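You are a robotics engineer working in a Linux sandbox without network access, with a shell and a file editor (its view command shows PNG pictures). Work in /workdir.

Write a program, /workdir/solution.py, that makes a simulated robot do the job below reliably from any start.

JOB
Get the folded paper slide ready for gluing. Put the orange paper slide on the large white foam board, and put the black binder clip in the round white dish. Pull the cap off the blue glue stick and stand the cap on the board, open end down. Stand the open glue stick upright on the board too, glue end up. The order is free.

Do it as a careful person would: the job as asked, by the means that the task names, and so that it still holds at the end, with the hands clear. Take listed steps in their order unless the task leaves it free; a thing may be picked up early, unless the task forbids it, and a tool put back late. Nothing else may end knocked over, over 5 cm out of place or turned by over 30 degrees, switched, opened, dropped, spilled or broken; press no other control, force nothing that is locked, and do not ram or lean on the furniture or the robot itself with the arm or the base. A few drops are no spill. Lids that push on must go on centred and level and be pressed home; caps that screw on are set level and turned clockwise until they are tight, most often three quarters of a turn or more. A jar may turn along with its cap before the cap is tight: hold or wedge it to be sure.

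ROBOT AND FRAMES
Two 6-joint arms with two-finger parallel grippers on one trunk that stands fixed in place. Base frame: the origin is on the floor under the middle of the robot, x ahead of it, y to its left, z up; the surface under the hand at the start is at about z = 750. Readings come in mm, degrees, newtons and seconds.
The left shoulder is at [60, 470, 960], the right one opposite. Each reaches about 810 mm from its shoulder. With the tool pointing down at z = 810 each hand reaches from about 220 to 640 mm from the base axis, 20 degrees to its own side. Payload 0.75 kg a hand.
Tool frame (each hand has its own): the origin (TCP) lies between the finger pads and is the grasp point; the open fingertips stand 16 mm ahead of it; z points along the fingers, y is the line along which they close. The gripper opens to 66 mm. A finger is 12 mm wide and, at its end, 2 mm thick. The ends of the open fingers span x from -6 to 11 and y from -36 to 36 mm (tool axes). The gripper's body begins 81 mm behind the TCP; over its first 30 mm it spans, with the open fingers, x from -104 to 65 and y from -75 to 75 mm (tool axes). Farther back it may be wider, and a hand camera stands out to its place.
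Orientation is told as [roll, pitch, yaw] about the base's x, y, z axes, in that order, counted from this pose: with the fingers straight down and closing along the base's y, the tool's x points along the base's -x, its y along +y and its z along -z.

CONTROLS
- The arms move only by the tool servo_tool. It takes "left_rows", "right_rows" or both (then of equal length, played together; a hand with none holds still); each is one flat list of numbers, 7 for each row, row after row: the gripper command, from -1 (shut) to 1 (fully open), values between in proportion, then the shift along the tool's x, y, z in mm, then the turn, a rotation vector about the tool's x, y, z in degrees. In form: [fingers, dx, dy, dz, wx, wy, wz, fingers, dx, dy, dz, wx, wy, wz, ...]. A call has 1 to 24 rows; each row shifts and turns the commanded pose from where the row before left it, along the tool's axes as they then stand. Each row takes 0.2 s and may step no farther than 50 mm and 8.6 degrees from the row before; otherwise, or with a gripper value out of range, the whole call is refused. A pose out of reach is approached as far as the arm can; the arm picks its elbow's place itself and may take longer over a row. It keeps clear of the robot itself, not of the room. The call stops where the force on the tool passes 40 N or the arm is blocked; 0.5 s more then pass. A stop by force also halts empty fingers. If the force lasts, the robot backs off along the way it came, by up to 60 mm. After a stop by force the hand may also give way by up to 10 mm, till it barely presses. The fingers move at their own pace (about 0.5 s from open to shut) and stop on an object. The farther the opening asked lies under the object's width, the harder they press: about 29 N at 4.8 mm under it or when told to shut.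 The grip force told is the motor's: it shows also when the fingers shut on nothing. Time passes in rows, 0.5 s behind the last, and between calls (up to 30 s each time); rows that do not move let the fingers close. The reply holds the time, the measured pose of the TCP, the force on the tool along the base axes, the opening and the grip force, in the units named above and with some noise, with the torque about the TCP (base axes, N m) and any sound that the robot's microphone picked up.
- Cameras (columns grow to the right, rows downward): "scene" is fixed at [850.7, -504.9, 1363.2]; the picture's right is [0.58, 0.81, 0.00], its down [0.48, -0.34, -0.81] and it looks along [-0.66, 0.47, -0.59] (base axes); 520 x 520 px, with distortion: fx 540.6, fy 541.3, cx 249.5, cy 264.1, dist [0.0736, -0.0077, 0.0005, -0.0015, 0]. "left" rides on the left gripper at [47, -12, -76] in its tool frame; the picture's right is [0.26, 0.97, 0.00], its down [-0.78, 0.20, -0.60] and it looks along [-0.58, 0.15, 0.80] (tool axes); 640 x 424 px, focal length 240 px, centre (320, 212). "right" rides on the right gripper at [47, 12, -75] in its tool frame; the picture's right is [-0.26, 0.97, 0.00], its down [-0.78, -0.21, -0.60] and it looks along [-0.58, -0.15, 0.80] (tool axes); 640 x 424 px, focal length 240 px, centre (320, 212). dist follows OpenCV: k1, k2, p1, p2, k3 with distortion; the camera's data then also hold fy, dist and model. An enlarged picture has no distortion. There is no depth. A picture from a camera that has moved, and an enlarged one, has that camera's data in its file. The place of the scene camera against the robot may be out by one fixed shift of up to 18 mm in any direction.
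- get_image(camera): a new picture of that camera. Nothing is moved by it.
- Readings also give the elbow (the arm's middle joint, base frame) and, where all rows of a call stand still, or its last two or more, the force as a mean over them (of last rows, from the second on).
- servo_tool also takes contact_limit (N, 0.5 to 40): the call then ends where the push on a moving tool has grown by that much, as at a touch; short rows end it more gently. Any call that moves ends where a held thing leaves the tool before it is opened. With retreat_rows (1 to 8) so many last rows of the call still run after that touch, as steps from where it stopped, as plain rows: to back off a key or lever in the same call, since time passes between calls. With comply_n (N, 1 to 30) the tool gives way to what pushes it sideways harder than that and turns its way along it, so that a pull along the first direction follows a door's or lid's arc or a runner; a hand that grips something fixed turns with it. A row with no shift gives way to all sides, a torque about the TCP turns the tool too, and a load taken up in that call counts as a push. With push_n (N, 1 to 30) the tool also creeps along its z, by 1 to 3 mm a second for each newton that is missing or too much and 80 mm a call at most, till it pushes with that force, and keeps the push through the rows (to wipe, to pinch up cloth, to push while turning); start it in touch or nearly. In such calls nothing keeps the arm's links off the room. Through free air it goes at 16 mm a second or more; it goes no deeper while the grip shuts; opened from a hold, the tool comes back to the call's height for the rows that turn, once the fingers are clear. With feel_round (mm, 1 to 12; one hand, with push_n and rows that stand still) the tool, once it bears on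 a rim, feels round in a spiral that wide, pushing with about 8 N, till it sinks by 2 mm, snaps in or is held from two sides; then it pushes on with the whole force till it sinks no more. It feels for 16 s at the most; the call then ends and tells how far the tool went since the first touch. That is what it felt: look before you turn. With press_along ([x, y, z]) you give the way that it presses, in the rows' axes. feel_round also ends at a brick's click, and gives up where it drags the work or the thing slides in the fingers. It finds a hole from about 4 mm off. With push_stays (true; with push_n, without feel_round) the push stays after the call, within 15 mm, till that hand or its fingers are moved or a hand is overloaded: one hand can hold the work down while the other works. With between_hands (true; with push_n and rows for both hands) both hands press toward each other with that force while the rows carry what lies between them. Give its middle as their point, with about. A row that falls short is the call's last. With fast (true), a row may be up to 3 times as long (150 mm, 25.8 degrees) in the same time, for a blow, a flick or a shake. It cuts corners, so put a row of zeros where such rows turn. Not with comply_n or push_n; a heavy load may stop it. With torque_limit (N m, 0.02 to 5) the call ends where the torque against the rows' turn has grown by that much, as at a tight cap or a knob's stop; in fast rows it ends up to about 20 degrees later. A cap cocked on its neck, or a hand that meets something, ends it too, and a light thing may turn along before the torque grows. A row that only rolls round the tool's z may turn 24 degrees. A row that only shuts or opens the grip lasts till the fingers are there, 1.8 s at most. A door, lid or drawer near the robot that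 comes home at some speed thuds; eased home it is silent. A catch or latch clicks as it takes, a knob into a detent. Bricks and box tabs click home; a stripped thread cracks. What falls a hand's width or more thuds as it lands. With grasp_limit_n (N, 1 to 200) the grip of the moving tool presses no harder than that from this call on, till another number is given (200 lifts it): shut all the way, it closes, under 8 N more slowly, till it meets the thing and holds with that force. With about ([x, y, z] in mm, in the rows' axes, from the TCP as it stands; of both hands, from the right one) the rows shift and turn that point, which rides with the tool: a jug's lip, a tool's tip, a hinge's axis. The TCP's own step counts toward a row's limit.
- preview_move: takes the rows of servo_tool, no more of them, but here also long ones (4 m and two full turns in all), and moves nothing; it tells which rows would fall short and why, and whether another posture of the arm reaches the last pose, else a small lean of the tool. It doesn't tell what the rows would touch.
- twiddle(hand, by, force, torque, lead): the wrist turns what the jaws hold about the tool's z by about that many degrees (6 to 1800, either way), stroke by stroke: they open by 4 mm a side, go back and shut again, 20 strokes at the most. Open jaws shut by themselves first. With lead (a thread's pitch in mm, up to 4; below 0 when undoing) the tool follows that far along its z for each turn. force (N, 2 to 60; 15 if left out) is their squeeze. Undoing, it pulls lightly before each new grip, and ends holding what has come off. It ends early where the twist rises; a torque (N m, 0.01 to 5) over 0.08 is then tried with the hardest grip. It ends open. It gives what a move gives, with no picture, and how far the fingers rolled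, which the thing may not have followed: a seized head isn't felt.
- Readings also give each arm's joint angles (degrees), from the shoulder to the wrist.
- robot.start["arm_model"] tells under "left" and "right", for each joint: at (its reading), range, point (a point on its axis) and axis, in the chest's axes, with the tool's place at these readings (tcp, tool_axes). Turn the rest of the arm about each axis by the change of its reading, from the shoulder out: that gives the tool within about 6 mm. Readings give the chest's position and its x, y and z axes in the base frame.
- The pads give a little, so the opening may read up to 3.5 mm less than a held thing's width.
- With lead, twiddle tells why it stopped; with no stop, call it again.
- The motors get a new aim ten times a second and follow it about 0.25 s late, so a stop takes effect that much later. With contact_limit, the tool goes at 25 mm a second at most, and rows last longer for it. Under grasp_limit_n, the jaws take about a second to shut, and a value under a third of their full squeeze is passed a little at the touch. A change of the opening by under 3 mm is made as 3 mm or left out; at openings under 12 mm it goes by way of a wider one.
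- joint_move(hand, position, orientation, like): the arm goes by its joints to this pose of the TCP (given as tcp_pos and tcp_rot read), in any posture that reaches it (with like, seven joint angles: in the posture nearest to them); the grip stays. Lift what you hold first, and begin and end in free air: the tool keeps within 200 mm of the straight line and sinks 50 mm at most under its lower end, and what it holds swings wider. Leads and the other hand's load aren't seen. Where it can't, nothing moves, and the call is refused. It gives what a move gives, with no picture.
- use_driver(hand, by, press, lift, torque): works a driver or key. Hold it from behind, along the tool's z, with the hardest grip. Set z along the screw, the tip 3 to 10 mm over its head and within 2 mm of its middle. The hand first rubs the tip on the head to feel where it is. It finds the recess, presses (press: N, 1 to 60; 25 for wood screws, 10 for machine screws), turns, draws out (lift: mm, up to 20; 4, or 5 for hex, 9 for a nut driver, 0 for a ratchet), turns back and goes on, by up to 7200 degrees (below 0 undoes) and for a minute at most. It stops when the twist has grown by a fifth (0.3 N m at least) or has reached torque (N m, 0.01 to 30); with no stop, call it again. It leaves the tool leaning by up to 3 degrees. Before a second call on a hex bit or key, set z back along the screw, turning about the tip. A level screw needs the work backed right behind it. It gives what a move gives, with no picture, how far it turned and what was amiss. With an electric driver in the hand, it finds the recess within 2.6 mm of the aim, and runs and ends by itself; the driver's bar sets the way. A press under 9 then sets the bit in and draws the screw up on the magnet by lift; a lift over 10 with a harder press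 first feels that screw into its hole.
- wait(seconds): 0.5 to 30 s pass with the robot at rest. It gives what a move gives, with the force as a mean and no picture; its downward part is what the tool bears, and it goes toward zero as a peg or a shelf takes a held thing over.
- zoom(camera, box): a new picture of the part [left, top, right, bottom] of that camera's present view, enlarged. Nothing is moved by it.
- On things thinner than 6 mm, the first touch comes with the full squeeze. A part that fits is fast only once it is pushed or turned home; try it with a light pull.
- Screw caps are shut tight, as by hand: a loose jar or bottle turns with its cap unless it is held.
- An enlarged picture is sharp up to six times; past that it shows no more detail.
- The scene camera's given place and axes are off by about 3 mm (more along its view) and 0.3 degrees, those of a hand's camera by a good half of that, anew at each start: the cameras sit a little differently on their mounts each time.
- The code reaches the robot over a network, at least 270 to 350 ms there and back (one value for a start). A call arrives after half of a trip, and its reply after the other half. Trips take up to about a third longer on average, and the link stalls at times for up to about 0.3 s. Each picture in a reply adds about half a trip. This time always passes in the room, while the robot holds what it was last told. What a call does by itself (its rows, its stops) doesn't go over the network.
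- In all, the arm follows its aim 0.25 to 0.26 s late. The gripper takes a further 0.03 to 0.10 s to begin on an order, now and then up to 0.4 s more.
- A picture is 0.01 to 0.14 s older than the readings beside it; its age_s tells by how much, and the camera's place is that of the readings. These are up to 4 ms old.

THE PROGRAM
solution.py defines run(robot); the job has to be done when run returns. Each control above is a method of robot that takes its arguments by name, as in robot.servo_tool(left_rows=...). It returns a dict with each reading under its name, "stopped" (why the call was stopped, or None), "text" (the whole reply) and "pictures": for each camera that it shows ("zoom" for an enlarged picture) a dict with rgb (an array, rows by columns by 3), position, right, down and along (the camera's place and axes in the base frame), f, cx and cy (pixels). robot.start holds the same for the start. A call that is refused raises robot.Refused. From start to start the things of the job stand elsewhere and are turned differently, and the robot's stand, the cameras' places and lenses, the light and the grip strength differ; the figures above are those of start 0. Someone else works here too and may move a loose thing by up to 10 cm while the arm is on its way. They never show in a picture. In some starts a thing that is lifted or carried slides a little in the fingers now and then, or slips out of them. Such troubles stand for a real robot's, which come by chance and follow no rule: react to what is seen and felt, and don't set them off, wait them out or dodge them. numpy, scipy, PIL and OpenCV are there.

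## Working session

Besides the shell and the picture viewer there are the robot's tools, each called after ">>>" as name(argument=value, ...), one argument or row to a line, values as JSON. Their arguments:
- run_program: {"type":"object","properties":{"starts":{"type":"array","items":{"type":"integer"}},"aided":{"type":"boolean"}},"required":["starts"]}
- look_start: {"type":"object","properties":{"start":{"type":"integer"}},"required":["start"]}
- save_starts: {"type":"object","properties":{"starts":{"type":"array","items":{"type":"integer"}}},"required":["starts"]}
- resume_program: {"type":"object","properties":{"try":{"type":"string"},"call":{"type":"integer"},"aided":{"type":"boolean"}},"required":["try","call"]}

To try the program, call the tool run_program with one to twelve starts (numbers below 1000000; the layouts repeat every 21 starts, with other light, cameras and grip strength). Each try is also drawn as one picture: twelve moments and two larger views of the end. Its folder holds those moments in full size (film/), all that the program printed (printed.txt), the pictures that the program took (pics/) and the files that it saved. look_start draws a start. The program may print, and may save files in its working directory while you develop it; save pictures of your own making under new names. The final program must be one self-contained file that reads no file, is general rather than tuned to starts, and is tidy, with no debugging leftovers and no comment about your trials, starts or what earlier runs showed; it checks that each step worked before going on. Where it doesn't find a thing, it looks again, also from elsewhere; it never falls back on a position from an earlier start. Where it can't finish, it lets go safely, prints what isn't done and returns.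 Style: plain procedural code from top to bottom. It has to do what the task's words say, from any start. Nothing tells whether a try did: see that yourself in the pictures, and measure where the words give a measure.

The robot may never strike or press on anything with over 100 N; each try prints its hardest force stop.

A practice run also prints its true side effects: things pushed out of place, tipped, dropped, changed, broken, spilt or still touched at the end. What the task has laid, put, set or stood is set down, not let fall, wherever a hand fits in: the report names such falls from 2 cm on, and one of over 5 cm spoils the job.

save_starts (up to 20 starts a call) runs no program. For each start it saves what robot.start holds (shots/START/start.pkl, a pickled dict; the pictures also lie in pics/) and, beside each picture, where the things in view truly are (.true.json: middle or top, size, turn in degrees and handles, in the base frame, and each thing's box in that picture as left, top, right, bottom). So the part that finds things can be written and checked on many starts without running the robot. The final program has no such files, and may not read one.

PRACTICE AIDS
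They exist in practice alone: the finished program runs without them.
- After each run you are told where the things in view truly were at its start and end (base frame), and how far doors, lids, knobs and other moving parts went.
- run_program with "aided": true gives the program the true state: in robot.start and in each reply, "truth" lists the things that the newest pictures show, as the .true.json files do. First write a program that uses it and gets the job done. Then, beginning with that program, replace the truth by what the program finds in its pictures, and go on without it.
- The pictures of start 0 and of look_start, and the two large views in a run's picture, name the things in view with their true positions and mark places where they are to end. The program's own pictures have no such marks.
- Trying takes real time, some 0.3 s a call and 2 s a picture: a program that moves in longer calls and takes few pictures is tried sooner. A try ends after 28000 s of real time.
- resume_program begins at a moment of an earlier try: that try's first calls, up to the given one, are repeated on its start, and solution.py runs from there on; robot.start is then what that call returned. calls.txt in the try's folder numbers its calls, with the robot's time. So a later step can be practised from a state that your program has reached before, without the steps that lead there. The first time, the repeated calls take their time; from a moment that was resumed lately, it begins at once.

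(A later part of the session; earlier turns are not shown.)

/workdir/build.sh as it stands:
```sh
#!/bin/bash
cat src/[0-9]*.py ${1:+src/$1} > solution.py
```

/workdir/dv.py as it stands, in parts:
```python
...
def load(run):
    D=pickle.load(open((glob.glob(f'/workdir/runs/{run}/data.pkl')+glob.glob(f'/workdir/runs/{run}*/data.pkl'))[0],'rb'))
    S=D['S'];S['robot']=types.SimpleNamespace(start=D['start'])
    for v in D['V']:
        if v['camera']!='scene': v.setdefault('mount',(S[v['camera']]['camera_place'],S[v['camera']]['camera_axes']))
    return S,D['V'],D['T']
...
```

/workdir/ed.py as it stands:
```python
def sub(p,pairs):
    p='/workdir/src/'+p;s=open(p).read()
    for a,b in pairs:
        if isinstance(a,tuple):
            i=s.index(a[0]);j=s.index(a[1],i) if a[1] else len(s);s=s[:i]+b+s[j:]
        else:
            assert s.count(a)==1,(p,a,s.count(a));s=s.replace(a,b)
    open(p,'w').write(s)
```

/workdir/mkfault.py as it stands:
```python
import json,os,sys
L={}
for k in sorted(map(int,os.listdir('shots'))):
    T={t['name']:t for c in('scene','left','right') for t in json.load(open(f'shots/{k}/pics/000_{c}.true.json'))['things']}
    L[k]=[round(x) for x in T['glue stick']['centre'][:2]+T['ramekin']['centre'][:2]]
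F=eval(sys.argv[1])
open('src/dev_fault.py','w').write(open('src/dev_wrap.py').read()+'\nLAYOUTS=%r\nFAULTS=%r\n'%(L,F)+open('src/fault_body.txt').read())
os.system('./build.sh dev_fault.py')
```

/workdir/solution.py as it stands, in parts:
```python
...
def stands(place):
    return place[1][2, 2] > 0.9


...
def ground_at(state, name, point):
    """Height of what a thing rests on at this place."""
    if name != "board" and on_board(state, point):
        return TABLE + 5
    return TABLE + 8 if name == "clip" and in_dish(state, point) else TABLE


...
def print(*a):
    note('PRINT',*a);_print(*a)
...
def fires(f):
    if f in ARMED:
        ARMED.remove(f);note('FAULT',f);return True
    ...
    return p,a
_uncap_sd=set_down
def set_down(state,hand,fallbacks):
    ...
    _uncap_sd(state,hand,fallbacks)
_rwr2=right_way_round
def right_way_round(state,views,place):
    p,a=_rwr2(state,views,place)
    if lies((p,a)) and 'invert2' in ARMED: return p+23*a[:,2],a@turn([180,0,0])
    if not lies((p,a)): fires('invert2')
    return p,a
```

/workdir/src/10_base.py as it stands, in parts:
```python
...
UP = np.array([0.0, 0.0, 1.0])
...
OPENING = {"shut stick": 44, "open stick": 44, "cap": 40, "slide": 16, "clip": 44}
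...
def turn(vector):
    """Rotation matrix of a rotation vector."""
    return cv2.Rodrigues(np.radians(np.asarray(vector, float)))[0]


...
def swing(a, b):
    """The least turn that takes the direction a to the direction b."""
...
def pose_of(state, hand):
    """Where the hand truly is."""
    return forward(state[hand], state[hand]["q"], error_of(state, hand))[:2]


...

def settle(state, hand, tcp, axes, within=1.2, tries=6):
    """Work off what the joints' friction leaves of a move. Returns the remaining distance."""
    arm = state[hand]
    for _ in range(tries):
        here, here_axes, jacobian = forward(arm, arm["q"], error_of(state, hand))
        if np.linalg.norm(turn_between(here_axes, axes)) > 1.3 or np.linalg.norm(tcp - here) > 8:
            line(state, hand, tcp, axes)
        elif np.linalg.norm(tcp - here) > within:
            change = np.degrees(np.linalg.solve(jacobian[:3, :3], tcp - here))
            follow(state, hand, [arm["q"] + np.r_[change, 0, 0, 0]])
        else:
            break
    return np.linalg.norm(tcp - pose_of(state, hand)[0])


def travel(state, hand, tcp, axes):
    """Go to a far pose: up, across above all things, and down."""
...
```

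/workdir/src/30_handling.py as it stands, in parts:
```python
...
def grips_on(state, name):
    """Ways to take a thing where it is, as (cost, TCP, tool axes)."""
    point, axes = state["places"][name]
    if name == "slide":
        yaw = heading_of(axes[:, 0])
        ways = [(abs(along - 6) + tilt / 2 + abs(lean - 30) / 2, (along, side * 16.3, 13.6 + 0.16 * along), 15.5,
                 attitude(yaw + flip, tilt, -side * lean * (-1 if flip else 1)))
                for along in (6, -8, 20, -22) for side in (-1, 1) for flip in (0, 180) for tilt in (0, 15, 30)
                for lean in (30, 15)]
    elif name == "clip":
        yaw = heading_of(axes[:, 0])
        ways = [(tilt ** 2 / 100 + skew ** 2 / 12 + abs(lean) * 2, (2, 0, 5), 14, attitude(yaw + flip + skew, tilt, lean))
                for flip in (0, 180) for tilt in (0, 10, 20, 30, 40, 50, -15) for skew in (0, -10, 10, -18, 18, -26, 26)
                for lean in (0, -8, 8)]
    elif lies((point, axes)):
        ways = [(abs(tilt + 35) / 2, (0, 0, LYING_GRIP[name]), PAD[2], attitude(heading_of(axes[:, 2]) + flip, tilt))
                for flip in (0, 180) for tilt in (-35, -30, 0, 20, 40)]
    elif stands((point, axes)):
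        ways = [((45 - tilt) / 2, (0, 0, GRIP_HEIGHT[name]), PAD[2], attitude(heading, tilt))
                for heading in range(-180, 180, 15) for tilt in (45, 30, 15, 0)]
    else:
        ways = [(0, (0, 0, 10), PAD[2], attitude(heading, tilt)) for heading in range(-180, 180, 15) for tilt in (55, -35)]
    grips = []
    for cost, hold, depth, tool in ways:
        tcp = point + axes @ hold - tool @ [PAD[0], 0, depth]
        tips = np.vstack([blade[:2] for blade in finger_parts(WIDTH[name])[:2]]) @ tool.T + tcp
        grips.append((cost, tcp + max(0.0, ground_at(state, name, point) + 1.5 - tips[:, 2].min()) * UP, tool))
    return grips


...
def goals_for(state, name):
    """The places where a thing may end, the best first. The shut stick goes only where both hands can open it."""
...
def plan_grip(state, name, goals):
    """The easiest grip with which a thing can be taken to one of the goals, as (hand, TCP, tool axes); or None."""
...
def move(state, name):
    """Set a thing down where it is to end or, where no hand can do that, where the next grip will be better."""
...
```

```bash
cd /workdir && grep -n "settle(" src/[0-9]*.py | cut -c1-150; python3 - <<'EOF'
from ed import sub
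sub('10_base.py',[('''def settle(state, hand, tcp, axes, within=1.2, tries=6):
    """Work off what the joints' friction leaves of a move. Returns the remaining distance."""
    arm = state[hand]
    for _ in range(tries):''','''def settle(state, hand, tcp, axes, within):
    """Work off what the joints' friction leaves of a move. What will not go is an obstacle, and is not kept as play."""
    arm, play = state[hand], state[hand]["play"].copy()
    for _ in range(6):'''),
('''        else:
            break
    return np.linalg.norm(tcp - pose_of(state, hand)[0])
''','''        else:
            return
    if np.linalg.norm(tcp - pose_of(state, hand)[0]) > within + 1:
        arm["play"] = play
''')])
sub('30_handling.py',[('''        grips.append((cost, tcp + max(0.0, ground_at(state, name, point) + 1.5 - tips[:, 2].min()) * UP, tool))''',
'''        ground = max(ground_at(state, name, tips.mean(0) + side * OPENING[name] * tool[:, 1]) for side in (-0.6, 0.6))
        grips.append((cost, tcp + max(0.0, ground + 1.5 - tips[:, 2].min()) * UP, tool))''')])
s=open('src/fault_body.txt').read()
s=s[:s.index('_uncap_sd=set_down')]+'''_rwr2=right_way_round
def right_way_round(state,views,place):
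    p,a=_rwr2(state,views,place)
    if stands((p,a)) and 'cap' in state['laid'] and fires('upend'): return p+23*a[:,2],a@turn([180,0,0])
    return p,a
'''
open('src/fault_body.txt','w').write(s)
EOF
python3 mkfault.py "{12:['drop cap'],19:['upend'],11:['upend'],18:['topple cap'],15:['drop cap'],16:['topple cap']}" && python3 -c "import ast;ast.parse(open('solution.py').read())" && cat > /tmp/t18.py <<'EOF'
exec(open('dv.py').read())
note=lambda *a:None
for a,b in (([0,0,1],[0,0,1]),([0,0,1],[0,0,-1]),([1e-9,0,1],[0,0,1]),([1,0,0],[0,0,1])): print(swing(a,b)@a)
S,V,T=load('018_start18');v=V[186];S['calibration']=v['cal'];S['places']=dict(V[187]['places'])
print(plan_grip(S,'cap',goals_for(S,'cap')))
EOF
python3 /tmp/t18.py
```

```text
src/10_base.py:308:def settle(state, hand, tcp, axes, within=1.2, tries=6):
src/30_handling.py:294:        settle(state, hand, tcp - back * axes[:, 2], axes, within=1.0 if back == 0 else 2.5)
src/30_handling.py:404:    settle(state, hand, at_height(tcp, pose_of(state, hand)[0][2]), axes, within=2.0)
src/30_handling.py:408:    settle(state, hand, tcp + 6 * UP, axes, within=2.0)
[0. 0. 1.]
[ 0.  0. -1.]
[0. 0. 1.]
[0. 0. 1.]
('left', array([259.77,  69.76, 773.15]), array([[-0.82, -0.01, -0.57],
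       [-0.01,  1.  , -0.01],
       [ 0.57,  0.  , -0.82]]))
```

>>> run_program(
  starts=[11,12,15,16,18,19],
  aided=true,
)

```text
start 11: the program ran to its end; ended at 699 s after 364 calls; force stops 0; side effects: none; picture: runs/019_start11/film.png
truly, at the start (base frame, mm): paper slide middle [506.0, 63.0, 761.0], its own corners [[450.0, 108.0, 758.0], [435.0, 73.0, 758.0], [544.0, 32.0, 750.0], [555.0, 57.0, 750.0]], 75% lying open; foam base board top [320.0, 200.0, 755.0], turned -90.0 degrees; binder clip middle [474.0, -1.0, 758.0], turned -136.0 degrees; ramekin middle [424.0, -115.0, 773.0], turned 48.0 degrees; glue stick middle [380.0, -30.0, 791.0], turned -90.0 degrees; glue stick cap middle [380.0, -30.0, 822.0], turned -90.0 degrees; blue glue stick knob middle [380.0, -30.0, 756.0], turned to -0.0 degrees (shut 0.0, open 720.0); black binder clip upper wire middle [469.0, -6.0, 766.0], turned to -0.0 degrees (shut 0.0, open 160.0); black binder clip lower wire middle [465.0, -9.0, 751.0], turned to -0.0 degrees (shut 0.0, open 160.0); black binder clip jaw middle [475.0, 0.0, 758.0], turned to -0.0 degrees (shut 0.0, open 38.0); foam base board middle [320.0, 200.0, 752.0], turned -90.0 degrees; paper swim ring middle [543.0, -102.0, 750.0], its own corners [[532.0, -91.0, 750.0], [532.0, -113.0, 750.0], [554.0, -113.0, 750.0], [554.0, -91.0, 750.0]], 100% lying open; paper air bed middle [546.0, -98.0, 750.0], its own corners [[530.0, -93.0, 750.0], [536.0, -112.0, 750.0], [566.0, -101.0, 750.0], [560.0, -83.0, 750.0]], 100% lying open; paper parasol middle [612.0, -126.0, 774.0], turned -75.0 degrees; wooden parasol stand middle [500.0, -345.0, 763.0], turned -90.0 degrees; paper swim ring middle [430.0, -385.0,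 750.0], its own corners [[419.0, -374.0, 750.0], [419.0, -396.0, 750.0], [441.0, -396.0, 750.0], [441.0, -374.0, 750.0]], 100% lying open
truly, at the end (base frame, mm): paper slide middle [327.0, 249.0, 766.0], its own corners [[271.0, 293.0, 763.0], [256.0, 257.0, 763.0], [366.0, 219.0, 755.0], [377.0, 244.0, 755.0]], 74% lying open; foam base board top [321.0, 201.0, 755.0], turned -90.0 degrees; binder clip middle [365.0, -73.0, 766.0], turned -128.0 degrees; ramekin middle [365.0, -72.0, 773.0], turned 46.0 degrees; glue stick middle [324.0, 124.0, 796.0], turned -88.0 degrees; paper swim ring middle [430.0, -385.0, 750.0], its own corners [[419.0, -374.0, 750.0], [419.0, -396.0, 750.0], [441.0, -396.0, 750.0], [441.0, -374.0, 750.0]], 100% lying open; paper swim ring middle [435.0, -315.0, 750.0], its own corners [[424.0, -304.0, 750.0], [424.0, -326.0, 750.0], [446.0, -326.0, 750.0], [446.0, -304.0, 750.0]], 100% lying open; craft paper sheet middle [512.0, 485.0, 750.0], its own corners [[411.0, 564.0, 750.0], [403.0, 417.0, 750.0], [613.0, 406.0, 750.0], [621.0, 553.0, 750.0]], 100% lying open; wooden parasol stand middle [500.0, -345.0, 763.0], turned -90.0 degrees; foam base board middle [321.0, 201.0, 752.0], turned -90.0 degrees; glue stick cap middle [322.0, 168.0, 766.0], turned -84.0 degrees; blue glue stick glue middle [324.0, 124.0, 805.0], slid to -0.0 (shut 0.0, open 8.0); blue glue stick knob middle [324.0, 124.0, 761.0], turned to 0.0 degrees (shut 0.0, open 720.0); hot glue rod middle [647.0, -502.0, 868.0], slid to 0.0 (shut 0.0, open 45.0); glue gun switch middle [653.0, -541.0, 889.0], slid to 0.0 (shut 0.0, open 8.0); craft paper sheet middle [515.0, 655.0, 750.0], its own corners [[408.0, 725.0, 751.0], [413.0, 577.0, 750.0], [623.0, 585.0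, 750.0], [617.0, 733.0, 750.0]], 100% lying open
truly, parts that move: blue glue stick knob turns from 0 (shut) to 720 (open) degrees: -0 at the start, -0 to 0.1 on the way, 0 at the end; black binder clip upper wire turns from 0 (shut) to 160 (open) degrees: -0 at the start, -0 to -0 on the way, -0 at the end; black binder clip lower wire turns from 0 (shut) to 160 (open) degrees: -0 at the start, -0 to 0.1 on the way, -0 at the end; black binder clip jaw turns from 0 (shut) to 38 (open) degrees: -0 at the start, -0 to -0 on the way, -0 at the end; hot glue rod slides from 0 (shut) to 45 (open) mm: 0 at the start, 0 to 0 on the way, 0 at the end; glue gun switch slides from 0 (shut) to 8 (open) mm: 0 at the start, 0 to 0 on the way, 0 at the end; glue gun trigger slides from 0 (shut) to 10 (open) mm: -0 at the start, -0 to -0 on the way, -0 at the end; blue glue stick glue slides from 0 (shut) to 8 (open) mm: -0 at the start, -0 to -0 on the way, -0 at the end
layout 11 ['upend']
the dish has been moved
all done

start 12: the program ran to its end; ended at 583 s after 300 calls; force stops 0; side effects: none; picture: runs/019_start12/film.png
truly, at the start (base frame, mm): paper slide middle [506.0, 13.0, 761.0], its own corners [[450.0, 58.0, 758.0], [435.0, 23.0, 758.0], [544.0, -18.0, 750.0], [555.0, 7.0, 750.0]], 75% lying open; foam base board top [320.0, 150.0, 755.0], turned -90.0 degrees; binder clip middle [495.0, -145.0, 758.0], turned 0.0 degrees; ramekin middle [291.0, -285.0, 773.0], turned -91.0 degrees; glue stick middle [380.0, -80.0, 791.0], turned -90.0 degrees; glue stick cap middle [380.0, -80.0, 822.0], turned -90.0 degrees; foam base board middle [320.0, 150.0, 752.0], turned -90.0 degrees; blue glue stick knob middle [380.0, -80.0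, 756.0], turned to -0.0 degrees (shut 0.0, open 720.0); black binder clip upper wire middle [502.0, -145.0, 766.0], turned to -0.0 degrees (shut 0.0, open 160.0); black binder clip jaw middle [493.0, -145.0, 758.0], turned to -0.0 degrees (shut 0.0, open 38.0); black binder clip lower wire middle [507.0, -145.0, 751.0], turned to -0.0 degrees (shut 0.0, open 160.0); paper swim ring middle [543.0, -152.0, 750.0], its own corners [[532.0, -141.0, 750.0], [532.0, -163.0, 750.0], [554.0, -163.0, 750.0], [554.0, -141.0, 750.0]], 100% lying open; paper air bed middle [546.0, -148.0, 750.0], its own corners [[530.0, -143.0, 750.0], [536.0, -162.0, 750.0], [566.0, -151.0, 750.0], [560.0, -133.0, 750.0]], 100% lying open; paper swim ring middle [435.0, -365.0, 750.0], its own corners [[424.0, -354.0, 750.0], [424.0, -376.0, 750.0], [446.0, -376.0, 750.0], [446.0, -354.0, 750.0]], 100% lying open; paper pool middle [618.0, 235.0, 767.0], turned -80.0 degrees; paper parasol middle [612.0, -176.0, 774.0], turned -75.0 degrees
truly, at the end (base frame, mm): paper slide middle [328.0, 200.0, 766.0], its own corners [[269.0, 241.0, 763.0], [256.0, 205.0, 763.0], [368.0, 171.0, 755.0], [377.0, 197.0, 755.0]], 74% lying open; foam base board top [321.0, 148.0, 755.0], turned -90.0 degrees; binder clip middle [296.0, -284.0, 766.0], turned 1.0 degrees; ramekin middle [292.0, -285.0, 773.0], turned -90.0 degrees; glue stick middle [320.0, 65.0, 796.0], turned -70.0 degrees; black binder clip upper wire middle [302.0, -284.0, 774.0], turned to -0.0 degrees (shut 0.0, open 160.0); black binder clip jaw middle [294.0, -284.0, 766.0], turned to -0.0 degrees (shut 0.0, open 38.0); black binder clip lower wire middle [308.0, -284.0, 759.0], turned to -0.0 degrees (shut 0.0, open 160.0); paper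 swim ring middle [430.0, -435.0, 750.0], its own corners [[419.0, -424.0, 750.0], [419.0, -446.0, 750.0], [441.0, -446.0, 750.0], [441.0, -424.0, 750.0]], 100% lying open; paper swim ring middle [435.0, -365.0, 750.0], its own corners [[424.0, -354.0, 750.0], [424.0, -376.0, 750.0], [446.0, -376.0, 750.0], [446.0, -354.0, 750.0]], 100% lying open; wooden parasol stand middle [500.0, -395.0, 763.0], turned -90.0 degrees; craft paper sheet middle [512.0, 435.0, 750.0], its own corners [[411.0, 514.0, 750.0], [403.0, 367.0, 750.0], [613.0, 356.0, 750.0], [621.0, 503.0, 750.0]], 100% lying open; craft paper sheet middle [515.0, 605.0, 750.0], its own corners [[408.0, 675.0, 751.0], [413.0, 527.0, 750.0], [623.0, 535.0, 750.0], [617.0, 683.0, 750.0]], 100% lying open; foam base board middle [321.0, 148.0, 752.0], turned -90.0 degrees; glue stick cap middle [320.0, 117.0, 766.0], turned -71.0 degrees; hot glue rod middle [647.0, -552.0, 868.0], slid to 0.0 (shut 0.0, open 45.0)
truly, parts that move: blue glue stick knob turns from 0 (shut) to 720 (open) degrees: -0 at the start, -0 to 0.1 on the way, 0.1 at the end; black binder clip upper wire turns from 0 (shut) to 160 (open) degrees: -0 at the start, -0 to -0 on the way, -0 at the end; black binder clip jaw turns from 0 (shut) to 38 (open) degrees: -0 at the start, -0 to -0 on the way, -0 at the end; black binder clip lower wire turns from 0 (shut) to 160 (open) degrees: -0 at the start, -0 to 0.1 on the way, -0 at the end; hot glue rod slides from 0 (shut) to 45 (open) mm: 0 at the start, 0 to 0 on the way, 0 at the end; glue gun switch slides from 0 (shut) to 8 (open) mm: 0 at the start, 0 to 0 on the way, 0 at the end; desk lamp switch turns from -12 (shut) to 12 (open) degrees: 12 at the start, 12 to 12 on the way, 12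 at the end; blue glue stick glue slides from 0 (shut) to 8 (open) mm: 0 at the start, 0 to 0 on the way, 0 at the end
layout 12 ['drop cap']
the cap has slipped out
all done

start 15: the program ran to its end; ended at 657 s after 337 calls; force stops 0; side effects: none; picture: runs/019_start15/film.png
truly, at the start (base frame, mm): paper slide middle [506.0, 63.0, 761.0], its own corners [[450.0, 108.0, 758.0], [435.0, 73.0, 758.0], [544.0, 32.0, 750.0], [555.0, 57.0, 750.0]], 75% lying open; foam base board top [320.0, 200.0, 755.0], turned -90.0 degrees; binder clip middle [493.0, -17.0, 758.0], turned 22.0 degrees; ramekin middle [373.0, -176.0, 773.0], turned 69.0 degrees; glue stick middle [380.0, -30.0, 791.0], turned -90.0 degrees; glue stick cap middle [380.0, -30.0, 822.0], turned -90.0 degrees; blue glue stick knob middle [380.0, -30.0, 756.0], turned to -0.0 degrees (shut 0.0, open 720.0); foam base board middle [320.0, 200.0, 752.0], turned -90.0 degrees; black binder clip upper wire middle [499.0, -15.0, 766.0], turned to -0.0 degrees (shut 0.0, open 160.0); black binder clip jaw middle [491.0, -18.0, 758.0], turned to -0.0 degrees (shut 0.0, open 38.0); paper swim ring middle [435.0, -315.0, 750.0], its own corners [[424.0, -304.0, 750.0], [424.0, -326.0, 750.0], [446.0, -326.0, 750.0], [446.0, -304.0, 750.0]], 100% lying open; black binder clip lower wire middle [504.0, -12.0, 751.0], turned to -0.0 degrees (shut 0.0, open 160.0); paper swim ring middle [543.0, -102.0, 750.0], its own corners [[532.0, -91.0, 750.0], [532.0, -113.0, 750.0], [554.0, -113.0, 750.0], [554.0, -91.0, 750.0]], 100% lying open; paper air bed middle [546.0, -98.0, 750.0], its own corners [[530.0, -93.0, 750.0], [536.0, -112.0, 750.0], [566.0, -101.0, 750.0], [560.0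, -83.0, 750.0]], 100% lying open; wooden parasol stand middle [500.0, -345.0, 763.0], turned -90.0 degrees; paper swim ring middle [430.0, -385.0, 750.0], its own corners [[419.0, -374.0, 750.0], [419.0, -396.0, 750.0], [441.0, -396.0, 750.0], [441.0, -374.0, 750.0]], 100% lying open
truly, at the end (base frame, mm): paper slide middle [325.0, 247.0, 765.0], its own corners [[269.0, 291.0, 763.0], [255.0, 256.0, 763.0], [364.0, 216.0, 755.0], [375.0, 242.0, 755.0]], 74% lying open; foam base board top [320.0, 200.0, 755.0], turned -90.0 degrees; binder clip middle [368.0, -177.0, 766.0], turned 22.0 degrees; ramekin middle [373.0, -176.0, 773.0], turned 69.0 degrees; glue stick middle [326.0, 128.0, 796.0], turned -89.0 degrees; paper swim ring middle [430.0, -385.0, 750.0], its own corners [[419.0, -374.0, 750.0], [419.0, -396.0, 750.0], [441.0, -396.0, 750.0], [441.0, -374.0, 750.0]], 100% lying open; paper swim ring middle [435.0, -315.0, 750.0], its own corners [[424.0, -304.0, 750.0], [424.0, -326.0, 750.0], [446.0, -326.0, 750.0], [446.0, -304.0, 750.0]], 100% lying open; wooden parasol stand middle [500.0, -345.0, 763.0], turned -90.0 degrees; foam base board middle [320.0, 200.0, 752.0], turned -90.0 degrees; craft paper sheet middle [512.0, 485.0, 750.0], its own corners [[411.0, 564.0, 750.0], [403.0, 417.0, 750.0], [613.0, 406.0, 750.0], [621.0, 553.0, 750.0]], 100% lying open; black binder clip upper wire middle [374.0, -175.0, 774.0], turned to -0.0 degrees (shut 0.0, open 160.0); black binder clip jaw middle [366.0, -178.0, 766.0], turned to -0.0 degrees (shut 0.0, open 38.0); glue stick cap middle [321.0, 171.0, 766.0], turned -93.0 degrees; black binder clip lower wire middle [379.0, -173.0, 759.0], turned to -0.0 degrees (shut 0.0, open 160.0); blue glue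 stick glue middle [326.0, 128.0, 805.0], slid to 0.0 (shut 0.0, open 8.0); hot glue rod middle [647.0, -502.0, 868.0], slid to 0.0 (shut 0.0, open 45.0)
truly, parts that move: blue glue stick knob turns from 0 (shut) to 720 (open) degrees: -0 at the start, -0 to 0.2 on the way, 0.2 at the end; black binder clip upper wire turns from 0 (shut) to 160 (open) degrees: -0 at the start, -0 to -0 on the way, -0 at the end; black binder clip jaw turns from 0 (shut) to 38 (open) degrees: -0 at the start, -0 to -0 on the way, -0 at the end; black binder clip lower wire turns from 0 (shut) to 160 (open) degrees: -0 at the start, -0 to 0.1 on the way, -0 at the end; hot glue rod slides from 0 (shut) to 45 (open) mm: 0 at the start, 0 to 0 on the way, 0 at the end; glue gun switch slides from 0 (shut) to 8 (open) mm: 0 at the start, 0 to 0 on the way, 0 at the end; glue gun trigger slides from 0 (shut) to 10 (open) mm: -0 at the start, -0 to -0 on the way, -0 at the end; blue glue stick glue slides from 0 (shut) to 8 (open) mm: 0 at the start, 0 to 0 on the way, 0 at the end
layout 15 ['drop cap']
the cap has slipped out
the open stick is not to be found
all done

start 16: the program ran to its end; ended at 644 s after 344 calls; force stops 0; side effects: none; picture: runs/019_start16/film.png
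truly, at the start (base frame, mm): paper slide middle [506.0, 13.0, 761.0], its own corners [[450.0, 58.0, 758.0], [435.0, 23.0, 758.0], [544.0, -18.0, 750.0], [555.0, 7.0, 750.0]], 75% lying open; foam base board top [320.0, 150.0, 755.0], turned -90.0 degrees; binder clip middle [496.0, -61.0, 758.0], turned 68.0 degrees; ramekin middle [257.0, -283.0, 773.0], turned 39.0 degrees; glue stick middle [380.0, -80.0, 791.0], turned -90.0 degrees; foam base board middle [320.0, 150.0, 752.0], turned -90.0 degrees; glue stick cap middle [380.0, -80.0, 822.0], turned -90.0 degrees; blue glue stick knob middle [380.0, -80.0, 756.0], turned to -0.0 degrees (shut 0.0, open 720.0); paper pool middle [618.0, 235.0, 767.0], turned -80.0 degrees; black binder clip upper wire middle [498.0, -55.0, 766.0], turned to -0.0 degrees (shut 0.0, open 160.0); black binder clip lower wire middle [501.0, -50.0, 751.0], turned to -0.0 degrees (shut 0.0, open 160.0); black binder clip jaw middle [495.0, -63.0, 758.0], turned to -0.0 degrees (shut 0.0, open 38.0); craft paper sheet middle [512.0, 435.0, 750.0], its own corners [[411.0, 514.0, 750.0], [403.0, 367.0, 750.0], [613.0, 356.0, 750.0], [621.0, 503.0, 750.0]], 100% lying open; paper swim ring middle [543.0, -152.0, 750.0], its own corners [[532.0, -141.0, 750.0], [532.0, -163.0, 750.0], [554.0, -163.0, 750.0], [554.0, -141.0, 750.0]], 100% lying open; paper air bed middle [546.0, -148.0, 750.0], its own corners [[530.0, -143.0, 750.0], [536.0, -162.0, 750.0], [566.0, -151.0, 750.0], [560.0, -133.0, 750.0]], 100% lying open; paper swim ring middle [435.0, -365.0, 750.0], its own corners [[424.0, -354.0, 750.0], [424.0, -376.0, 750.0], [446.0, -376.0, 750.0], [446.0, -354.0, 750.0]], 100% lying open
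truly, at the end (base frame, mm): paper slide middle [329.0, 196.0, 765.0], its own corners [[269.0, 236.0, 763.0], [257.0, 199.0, 763.0], [370.0, 168.0, 755.0], [379.0, 194.0, 755.0]], 74% lying open; foam base board top [320.0, 150.0, 755.0], turned -90.0 degrees; ramekin middle [257.0, -283.0, 773.0], turned 39.0 degrees; glue stick middle [322.0, 73.0, 796.0], turned -71.0 degrees; black binder clip upper wire middle [262.0, -275.0, 774.0], turned to -0.0 degrees (shut 0.0, open 160.0); black binder clip jaw middle [258.0, -283.0, 766.0], turned to -0.0 degrees (shut 0.0, open 38.0); paper swim ring middle [430.0, -435.0, 750.0], its own corners [[419.0, -424.0, 750.0], [419.0, -446.0, 750.0], [441.0, -446.0, 750.0], [441.0, -424.0, 750.0]], 100% lying open; black binder clip lower wire middle [264.0, -270.0, 759.0], turned to -0.0 degrees (shut 0.0, open 160.0); paper swim ring middle [435.0, -365.0, 750.0], its own corners [[424.0, -354.0, 750.0], [424.0, -376.0, 750.0], [446.0, -376.0, 750.0], [446.0, -354.0, 750.0]], 100% lying open; wooden parasol stand middle [500.0, -395.0, 763.0], turned -90.0 degrees; craft paper sheet middle [512.0, 435.0, 750.0], its own corners [[411.0, 514.0, 750.0], [403.0, 367.0, 750.0], [613.0, 356.0, 750.0], [621.0, 503.0, 750.0]], 100% lying open; foam base board middle [320.0, 150.0, 752.0], turned -90.0 degrees; craft paper sheet middle [515.0, 605.0, 750.0], its own corners [[408.0, 675.0, 751.0], [413.0, 527.0, 750.0], [623.0, 535.0, 750.0], [617.0, 683.0, 750.0]], 100% lying open; glue stick cap middle [322.0, 123.0, 766.0], turned 102.0 degrees; hot glue rod middle [647.0, -552.0, 868.0], slid to 0.0 (shut 0.0, open 45.0); blue glue stick glue middle [322.0, 73.0, 805.0], slid to -0.0 (shut 0.0, open 8.0)
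truly, parts that move: blue glue stick knob turns from 0 (shut) to 720 (open) degrees: -0 at the start, -0 to -0 on the way, 0 at the end; black binder clip upper wire turns from 0 (shut) to 160 (open) degrees: -0 at the start, -0 to -0 on the way, -0 at the end; black binder clip lower wire turns from 0 (shut) to 160 (open) degrees: -0 at the start, -0 to 0.1 on the way, -0 at the end; black binder clip jaw turns from 0 (shut) to 38 (open) degrees: -0 at the start, -0 to -0 on the way, -0 at the end; hot glue rod slides from 0 (shut) to 45 (open) mm: 0 at the start, 0 to 0 on the way, 0 at the end; glue gun switch slides from 0 (shut) to 8 (open) mm: 0 at the start, 0 to 0 on the way, 0 at the end; blue glue stick glue slides from 0 (shut) to 8 (open) mm: -0 at the start, -0 to -0 on the way, -0 at the end
layout 16 ['topple cap']
the cap has slipped out
all done

start 18: the program ran to its end; ended at 1171 s after 561 calls; force stops 0; side effects: none; picture: runs/019_start18/film.png
truly, at the start (base frame, mm): paper slide middle [506.0, 63.0, 761.0], its own corners [[450.0, 108.0, 758.0], [435.0, 73.0, 758.0], [544.0, 32.0, 750.0], [555.0, 57.0, 750.0]], 75% lying open; foam base board top [320.0, 200.0, 755.0], turned -90.0 degrees; binder clip middle [539.0, 0.0, 758.0], turned 22.0 degrees; ramekin middle [382.0, -182.0, 773.0], turned -102.0 degrees; glue stick middle [380.0, -30.0, 791.0], turned -90.0 degrees; glue stick cap middle [380.0, -30.0, 822.0], turned -90.0 degrees; foam base board middle [320.0, 200.0, 752.0], turned -90.0 degrees; blue glue stick knob middle [380.0, -30.0, 756.0], turned to -0.0 degrees (shut 0.0, open 720.0); paper swim ring middle [435.0, -315.0, 750.0], its own corners [[424.0, -304.0, 750.0], [424.0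, -326.0, 750.0], [446.0, -326.0, 750.0], [446.0, -304.0, 750.0]], 100% lying open; paper swim ring middle [543.0, -102.0, 750.0], its own corners [[532.0, -91.0, 750.0], [532.0, -113.0, 750.0], [554.0, -113.0, 750.0], [554.0, -91.0, 750.0]], 100% lying open; paper air bed middle [546.0, -98.0, 750.0], its own corners [[530.0, -93.0, 750.0], [536.0, -112.0, 750.0], [566.0, -101.0, 750.0], [560.0, -83.0, 750.0]], 100% lying open; black binder clip upper wire middle [545.0, 2.0, 766.0], turned to -0.0 degrees (shut 0.0, open 160.0); black binder clip jaw middle [537.0, -1.0, 758.0], turned to -0.0 degrees (shut 0.0, open 38.0); wooden parasol stand middle [500.0, -345.0, 763.0], turned -90.0 degrees; paper swim ring middle [430.0, -385.0, 750.0], its own corners [[419.0, -374.0, 750.0], [419.0, -396.0, 750.0], [441.0, -396.0, 750.0], [441.0, -374.0, 750.0]], 100% lying open; black binder clip lower wire middle [550.0, 4.0, 751.0], turned to -0.0 degrees (shut 0.0, open 160.0)
truly, at the end (base frame, mm): paper slide middle [325.0, 252.0, 766.0], its own corners [[266.0, 292.0, 763.0], [253.0, 256.0, 763.0], [365.0, 223.0, 755.0], [374.0, 249.0, 755.0]], 74% lying open; foam base board top [320.0, 200.0, 755.0], turned -90.0 degrees; binder clip middle [381.0, -184.0, 766.0], turned 22.0 degrees; ramekin middle [382.0, -182.0, 773.0], turned -102.0 degrees; glue stick middle [323.0, 124.0, 796.0], turned -90.0 degrees; paper swim ring middle [430.0, -385.0, 750.0], its own corners [[419.0, -374.0, 750.0], [419.0, -396.0, 750.0], [441.0, -396.0, 750.0], [441.0, -374.0, 750.0]], 100% lying open; paper swim ring middle [435.0, -315.0, 750.0], its own corners [[424.0, -304.0, 750.0], [424.0, -326.0, 750.0], [446.0, -326.0, 750.0], [446.0, -304.0, 750.0]], 100% lying open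; wooden parasol stand middle [500.0, -345.0, 763.0], turned -90.0 degrees; craft paper sheet middle [512.0, 485.0, 750.0], its own corners [[411.0, 564.0, 750.0], [403.0, 417.0, 750.0], [613.0, 406.0, 750.0], [621.0, 553.0, 750.0]], 100% lying open; foam base board middle [320.0, 200.0, 752.0], turned -90.0 degrees; black binder clip upper wire middle [387.0, -181.0, 774.0], turned to -0.0 degrees (shut 0.0, open 160.0); black binder clip jaw middle [379.0, -185.0, 766.0], turned to -0.0 degrees (shut 0.0, open 38.0); blue glue stick glue middle [323.0, 124.0, 805.0], slid to 0.0 (shut 0.0, open 8.0); glue stick cap middle [364.0, 140.0, 766.0], turned -133.0 degrees; hot glue rod middle [647.0, -502.0, 868.0], slid to 0.0 (shut 0.0, open 45.0); blue glue stick knob middle [323.0, 124.0, 761.0], turned to 0.1 degrees (shut 0.0, open 720.0)
truly, parts that move: blue glue stick knob turns from 0 (shut) to 720 (open) degrees: -0 at the start, -0 to 0.3 on the way, 0.1 at the end; black binder clip upper wire turns from 0 (shut) to 160 (open) degrees: -0 at the start, -0 to -0 on the way, -0 at the end; black binder clip jaw turns from 0 (shut) to 38 (open) degrees: -0 at the start, -0 to -0 on the way, -0 at the end; black binder clip lower wire turns from 0 (shut) to 160 (open) degrees: -0 at the start, -0 to 0.1 on the way, -0 at the end; hot glue rod slides from 0 (shut) to 45 (open) mm: 0 at the start, 0 to 0 on the way, 0 at the end; glue gun switch slides from 0 (shut) to 8 (open) mm: 0 at the start, 0 to 0 on the way, 0 at the end; glue gun trigger slides from 0 (shut) to 10 (open) mm: -0 at the start, -0 to -0 on the way, -0 at the end; blue glue stick glue slides from 0 (shut) to 8 (open) mm: 0 at the start, 0 to 0 on the way, 0 at the end
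layout 18 ['topple cap']
the cap has slipped out
a move ended early: out of reach
the left hand could not finish a move
a move ended early: out of reach
the left hand could not finish a move
all done

start 19: the program ran to its end; ended at 686 s after 348 calls; force stops 0; side effects: none; picture: runs/019_start19/film.png
truly, at the start (base frame, mm): paper slide middle [506.0, 13.0, 761.0], its own corners [[450.0, 58.0, 758.0], [435.0, 23.0, 758.0], [544.0, -18.0, 750.0], [555.0, 7.0, 750.0]], 75% lying open; foam base board top [320.0, 150.0, 755.0], turned -90.0 degrees; binder clip middle [468.0, -43.0, 758.0], turned -10.0 degrees; ramekin middle [344.0, -171.0, 773.0], turned -81.0 degrees; glue stick middle [380.0, -80.0, 791.0], turned -90.0 degrees; glue stick cap middle [380.0, -80.0, 822.0], turned -90.0 degrees; foam base board middle [320.0, 150.0, 752.0], turned -90.0 degrees; blue glue stick knob middle [380.0, -80.0, 756.0], turned to -0.0 degrees (shut 0.0, open 720.0); black binder clip upper wire middle [474.0, -44.0, 766.0], turned to -0.0 degrees (shut 0.0, open 160.0); black binder clip jaw middle [466.0, -43.0, 758.0], turned to -0.0 degrees (shut 0.0, open 38.0); paper swim ring middle [435.0, -365.0, 750.0], its own corners [[424.0, -354.0, 750.0], [424.0, -376.0, 750.0], [446.0, -376.0, 750.0], [446.0, -354.0, 750.0]], 100% lying open; paper swim ring middle [543.0, -152.0, 750.0], its own corners [[532.0, -141.0, 750.0], [532.0, -163.0, 750.0], [554.0, -163.0, 750.0], [554.0, -141.0, 750.0]], 100% lying open; paper air bed middle [546.0, -148.0, 750.0], its own corners [[530.0, -143.0, 750.0], [536.0, -162.0, 750.0], [566.0, -151.0, 750.0], [560.0, -133.0, 750.0]], 100% lying open; black binder clip lower wire middle [480.0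, -45.0, 751.0], turned to -0.0 degrees (shut 0.0, open 160.0); paper parasol middle [612.0, -176.0, 774.0], turned -75.0 degrees; paper swim ring middle [430.0, -435.0, 750.0], its own corners [[419.0, -424.0, 750.0], [419.0, -446.0, 750.0], [441.0, -446.0, 750.0], [441.0, -424.0, 750.0]], 100% lying open
truly, at the end (base frame, mm): paper slide middle [324.0, 196.0, 766.0], its own corners [[266.0, 237.0, 763.0], [253.0, 201.0, 763.0], [364.0, 166.0, 755.0], [374.0, 193.0, 755.0]], 73% lying open; foam base board top [314.0, 146.0, 755.0], turned -90.0 degrees; binder clip middle [343.0, -172.0, 766.0], turned -10.0 degrees; ramekin middle [344.0, -171.0, 773.0], turned -81.0 degrees; glue stick middle [323.0, 64.0, 796.0], turned -68.0 degrees; paper swim ring middle [430.0, -435.0, 750.0], its own corners [[419.0, -424.0, 750.0], [419.0, -446.0, 750.0], [441.0, -446.0, 750.0], [441.0, -424.0, 750.0]], 100% lying open; paper swim ring middle [435.0, -365.0, 750.0], its own corners [[424.0, -354.0, 750.0], [424.0, -376.0, 750.0], [446.0, -376.0, 750.0], [446.0, -354.0, 750.0]], 100% lying open; wooden parasol stand middle [500.0, -395.0, 763.0], turned -90.0 degrees; craft paper sheet middle [512.0, 435.0, 750.0], its own corners [[411.0, 514.0, 750.0], [403.0, 367.0, 750.0], [613.0, 355.0, 750.0], [621.0, 503.0, 750.0]], 100% lying open; black binder clip upper wire middle [350.0, -173.0, 774.0], turned to -0.0 degrees (shut 0.0, open 160.0); black binder clip jaw middle [341.0, -171.0, 766.0], turned to -0.0 degrees (shut 0.0, open 38.0); black binder clip lower wire middle [355.0, -174.0, 759.0], turned to 0.0 degrees (shut 0.0, open 160.0); foam base board middle [314.0, 146.0, 752.0], turned -90.0 degrees; glue stick cap middle [315.0, 115.0, 766.0], turned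 -75.0 degrees; hot glue rod middle [647.0, -552.0, 868.0], slid to 0.0 (shut 0.0, open 45.0); glue gun switch middle [653.0, -591.0, 889.0], slid to 0.0 (shut 0.0, open 8.0)
truly, parts that move: blue glue stick knob turns from 0 (shut) to 720 (open) degrees: -0 at the start, -0 to 0.1 on the way, -0 at the end; black binder clip upper wire turns from 0 (shut) to 160 (open) degrees: -0 at the start, -0 to -0 on the way, -0 at the end; black binder clip jaw turns from 0 (shut) to 38 (open) degrees: -0 at the start, -0 to -0 on the way, -0 at the end; black binder clip lower wire turns from 0 (shut) to 160 (open) degrees: -0 at the start, -0 to 0.1 on the way, 0 at the end; hot glue rod slides from 0 (shut) to 45 (open) mm: 0 at the start, 0 to 0 on the way, 0 at the end; glue gun switch slides from 0 (shut) to 8 (open) mm: 0 at the start, 0 to 0 on the way, 0 at the end; blue glue stick glue slides from 0 (shut) to 8 (open) mm: -0 at the start, -0 to -0 on the way, -0 at the end
layout 19 ['upend']
all done
```

```bash
cd /workdir && sed -n '/FAULT topple/,$p' runs/019_start18/log.txt | grep -E "FAULT|plan|carry|both|PRINT|TRUTH|gripped" | sed 's/paper slide.*glue stick \[/stick [/' | cut -c1-150 | head -40; echo; sed -n '/FAULT drop/,$p' runs/019_start15/log.txt | sed 's/paper slide.*glue stick \[/stick [/'| cut -c1-150 | head -16; echo;  sed -n '/FAULT upend/,$p' runs/019_start19/log.txt | grep -E "FAULT|plan|carry|PRINT|TRUTH" | sed 's/paper slide.*glue stick \[/stick [/' | cut -c1-150 | head -9
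```

```text
178 v20 FAULT topple cap
186 v20 PRINT the cap has slipped out
206 v21 TRUTH stick [323 124 796] y-90.0 t0; glue stick cap [ 236 -256  761] y86.0 t90
230 v24 both open stick [325.8 122.7 755. ] y0 up1.0 0.78
238 v25 TRUTH stick [323 124 796] y-90.0 t0; glue stick cap [ 236 -256  761] y86.0 t90
271 v30 both cap [ 225.2 -256.4  760.5] y-0 up0.0 0.80
271 v30 plan cap right [ 242.2 -256.4  770. ] [ 0.  0. -1.] lying_places
303 v32 gripped 19.60 [ 0.53  0.38 -0.75]
303 v32 carry cap [440.  -40.  760.5] y120 up0.0 [ 0.06  0.03 -1.  ]
332 v37 TRUTH stick [323 124 796] y-90.0 t0
354 v40 both cap [447.7 -38.3 760.5] y130 up0.0 0.79
354 v40 plan cap right [443.3 -33.  768.1] [-0.37  0.44 -0.82] lying_places
392 v42 gripped 20.00 [2.  1.2 0.1]
392 v42 carry cap [447.7 -38.3 760.5] y120 up0.0 [-0.28  0.5  -0.82]
412 v47 TRUTH stick [323 124 796] y-90.0 t0
434 v50 both cap [443.5 -39.9 760.5] y129 up0.0 0.78
434 v50 plan cap right [439.1 -34.5 768.1] [-0.36  0.45 -0.82] lying_places
471 v52 gripped 19.60 [ 0.57  0.82 -0.52]
471 v52 carry cap [443.5 -39.9 760.5] y120 up0.0 [-0.29  0.5  -0.82]
492 v57 TRUTH stick [323 124 796] y-90.0 t0
514 v60 both cap [446.  -38.8 760.5] y128 up0.0 0.79
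514 v60 plan cap right [441.8 -33.3 768.1] [-0.35  0.45 -0.82] lying_places
553 v62 gripped 19.60 [-0.6  0.4 -1.2]
553 v62 carry cap [446.  -38.8 760.5] y120 up0.0 [-0.29  0.5  -0.82]
575 v67 TRUTH stick [323 124 796] y-90.0 t0
596 v70 both cap [447.  -34.3 760.5] y131 up0.0 0.76
596 v70 plan cap left [433.3 -18.4 768.1] [ 0.37 -0.43 -0.82] goals_for
619 v71 PRINT a move ended early: out of reach
619 v71 PRINT the left hand could not finish a move
636 v72 TRUTH stick [323 124 796] y-90.0 t0
656 v75 both cap [447.  -34.1 760.5] y131 up0.0 0.77
656 v75 plan cap left [433.2 -18.2 768.1] [ 0.37 -0.43 -0.82] goals_for
683 v76 PRINT a move ended early: out of reach
683 v76 PRINT the left hand could not finish a move
700 v77 TRUTH stick [323 124 796] y-90.0 t0
709 v79 plan slide left [519.2  81.7 778.2] [ 0.04 -0.55 -0.84] goals_for
730 v81 gripped 1.50 [-0.7   0.27  0.92]
730 v81 carry slide [324.1 256.1 750. ] y0 up1.0 [ 0.04 -0.55 -0.84]
758 v86 TRUTH stick [323 124 796] y-90.0 t0
772 v89 TRUTH stick [323 124 796] y-90.0 t0

186 v20 FAULT drop cap
197 v20 PRINT the cap has slipped out
207 v21 TRUTH stick [325 130 796] y-89.0 t0; glue stick cap [323 150 766] y-94.0 t0
214 v22 ('board',) [326.1 192.3 752.5] board [325.5 191.7 750. ] y-1 up1.0 0.95
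220 v23 ('open stick',) [327.9 116.2 819.3] open stick [317.8 189.1 755. ] y0 up1.0 0.52
226 v24 ('open stick',) [317.8 189.1 816.5] open stick [308.8 211.2 755. ] y0 up1.0 0.51
235 v25 both open stick [329.9 122.5 755. ] y0 up1.0 0.50
257 v28 ('open stick',) [329.3 121.6 816.5] open stick [318.1 190.6 755. ] y0 up1.0 0.51
262 v29 ('open stick',) [318.1 190.6 816.5] open stick [308.7 212.1 755. ] y0 up1.0 0.52
271 v30 both open stick [329.5 122.7 755. ] y0 up1.0 0.51
291 v33 ('open stick',) [328.5 141.6 765. ] open stick [316.  196.6 755. ] y0 up1.0 0.52
296 v34 ('open stick',) [316.  196.6 816.5] open stick [307.8 213.5 755. ] y0 up1.0 0.52
305 v35 both open stick [329.9 123.1 755. ] y0 up1.0 0.49
337 v40 PRINT the open stick is not to be found
342 v41 TRUTH stick [325 130 796] y-89.0 t0; glue stick cap [323 150 766] y-94.0 t0
347 v42 ('board',) [325.5 191.7 752.5] board [326.3 192.8 750. ] y-1 up1.0 0.94

275 v32 FAULT upend
275 v32 plan cap left [323.9 129.9 775. ] [ 0.21 -0.79 -0.57] lying_places
321 v34 carry cap [325.2 125.2 765.5] y-90 up0.0 [ 0.07 -0.57 -0.82]
357 v39 TRUTH stick [322  64 796] y-68.0 t0; glue stick cap [320 111 766] y180.0 t90
381 v42 plan cap left [324.  120.9 773.1] [ 0.05 -0.57 -0.82] goals_for
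401 v44 carry cap [318.1 116.6 750. ] y0 up1.0 [ 0.01 -0.82 -0.57]
435 v49 TRUTH stick [323  64 796] y-68.0 t0; glue stick cap [315 115 766] y-75.0 t0
464 v53 TRUTH stick [323  64 796] y-68.0 t0; glue stick cap [315 115 766] y-75.0 t0
473 v55 plan slide left [520.4  35.1 778.2] [ 0.05 -0.55 -0.84] goals_for
```

```bash
cd /workdir && rm -rf src_v3 && cp -r src src_v3 && ./build.sh dev_wrap.py && python3 -c "import ast;ast.parse(open('solution.py').read())" && du -sh runs && df -h . | tail -1
```

```text
6.5G	runs
/dev/vda        252G  8.4G   73G  11% /
```

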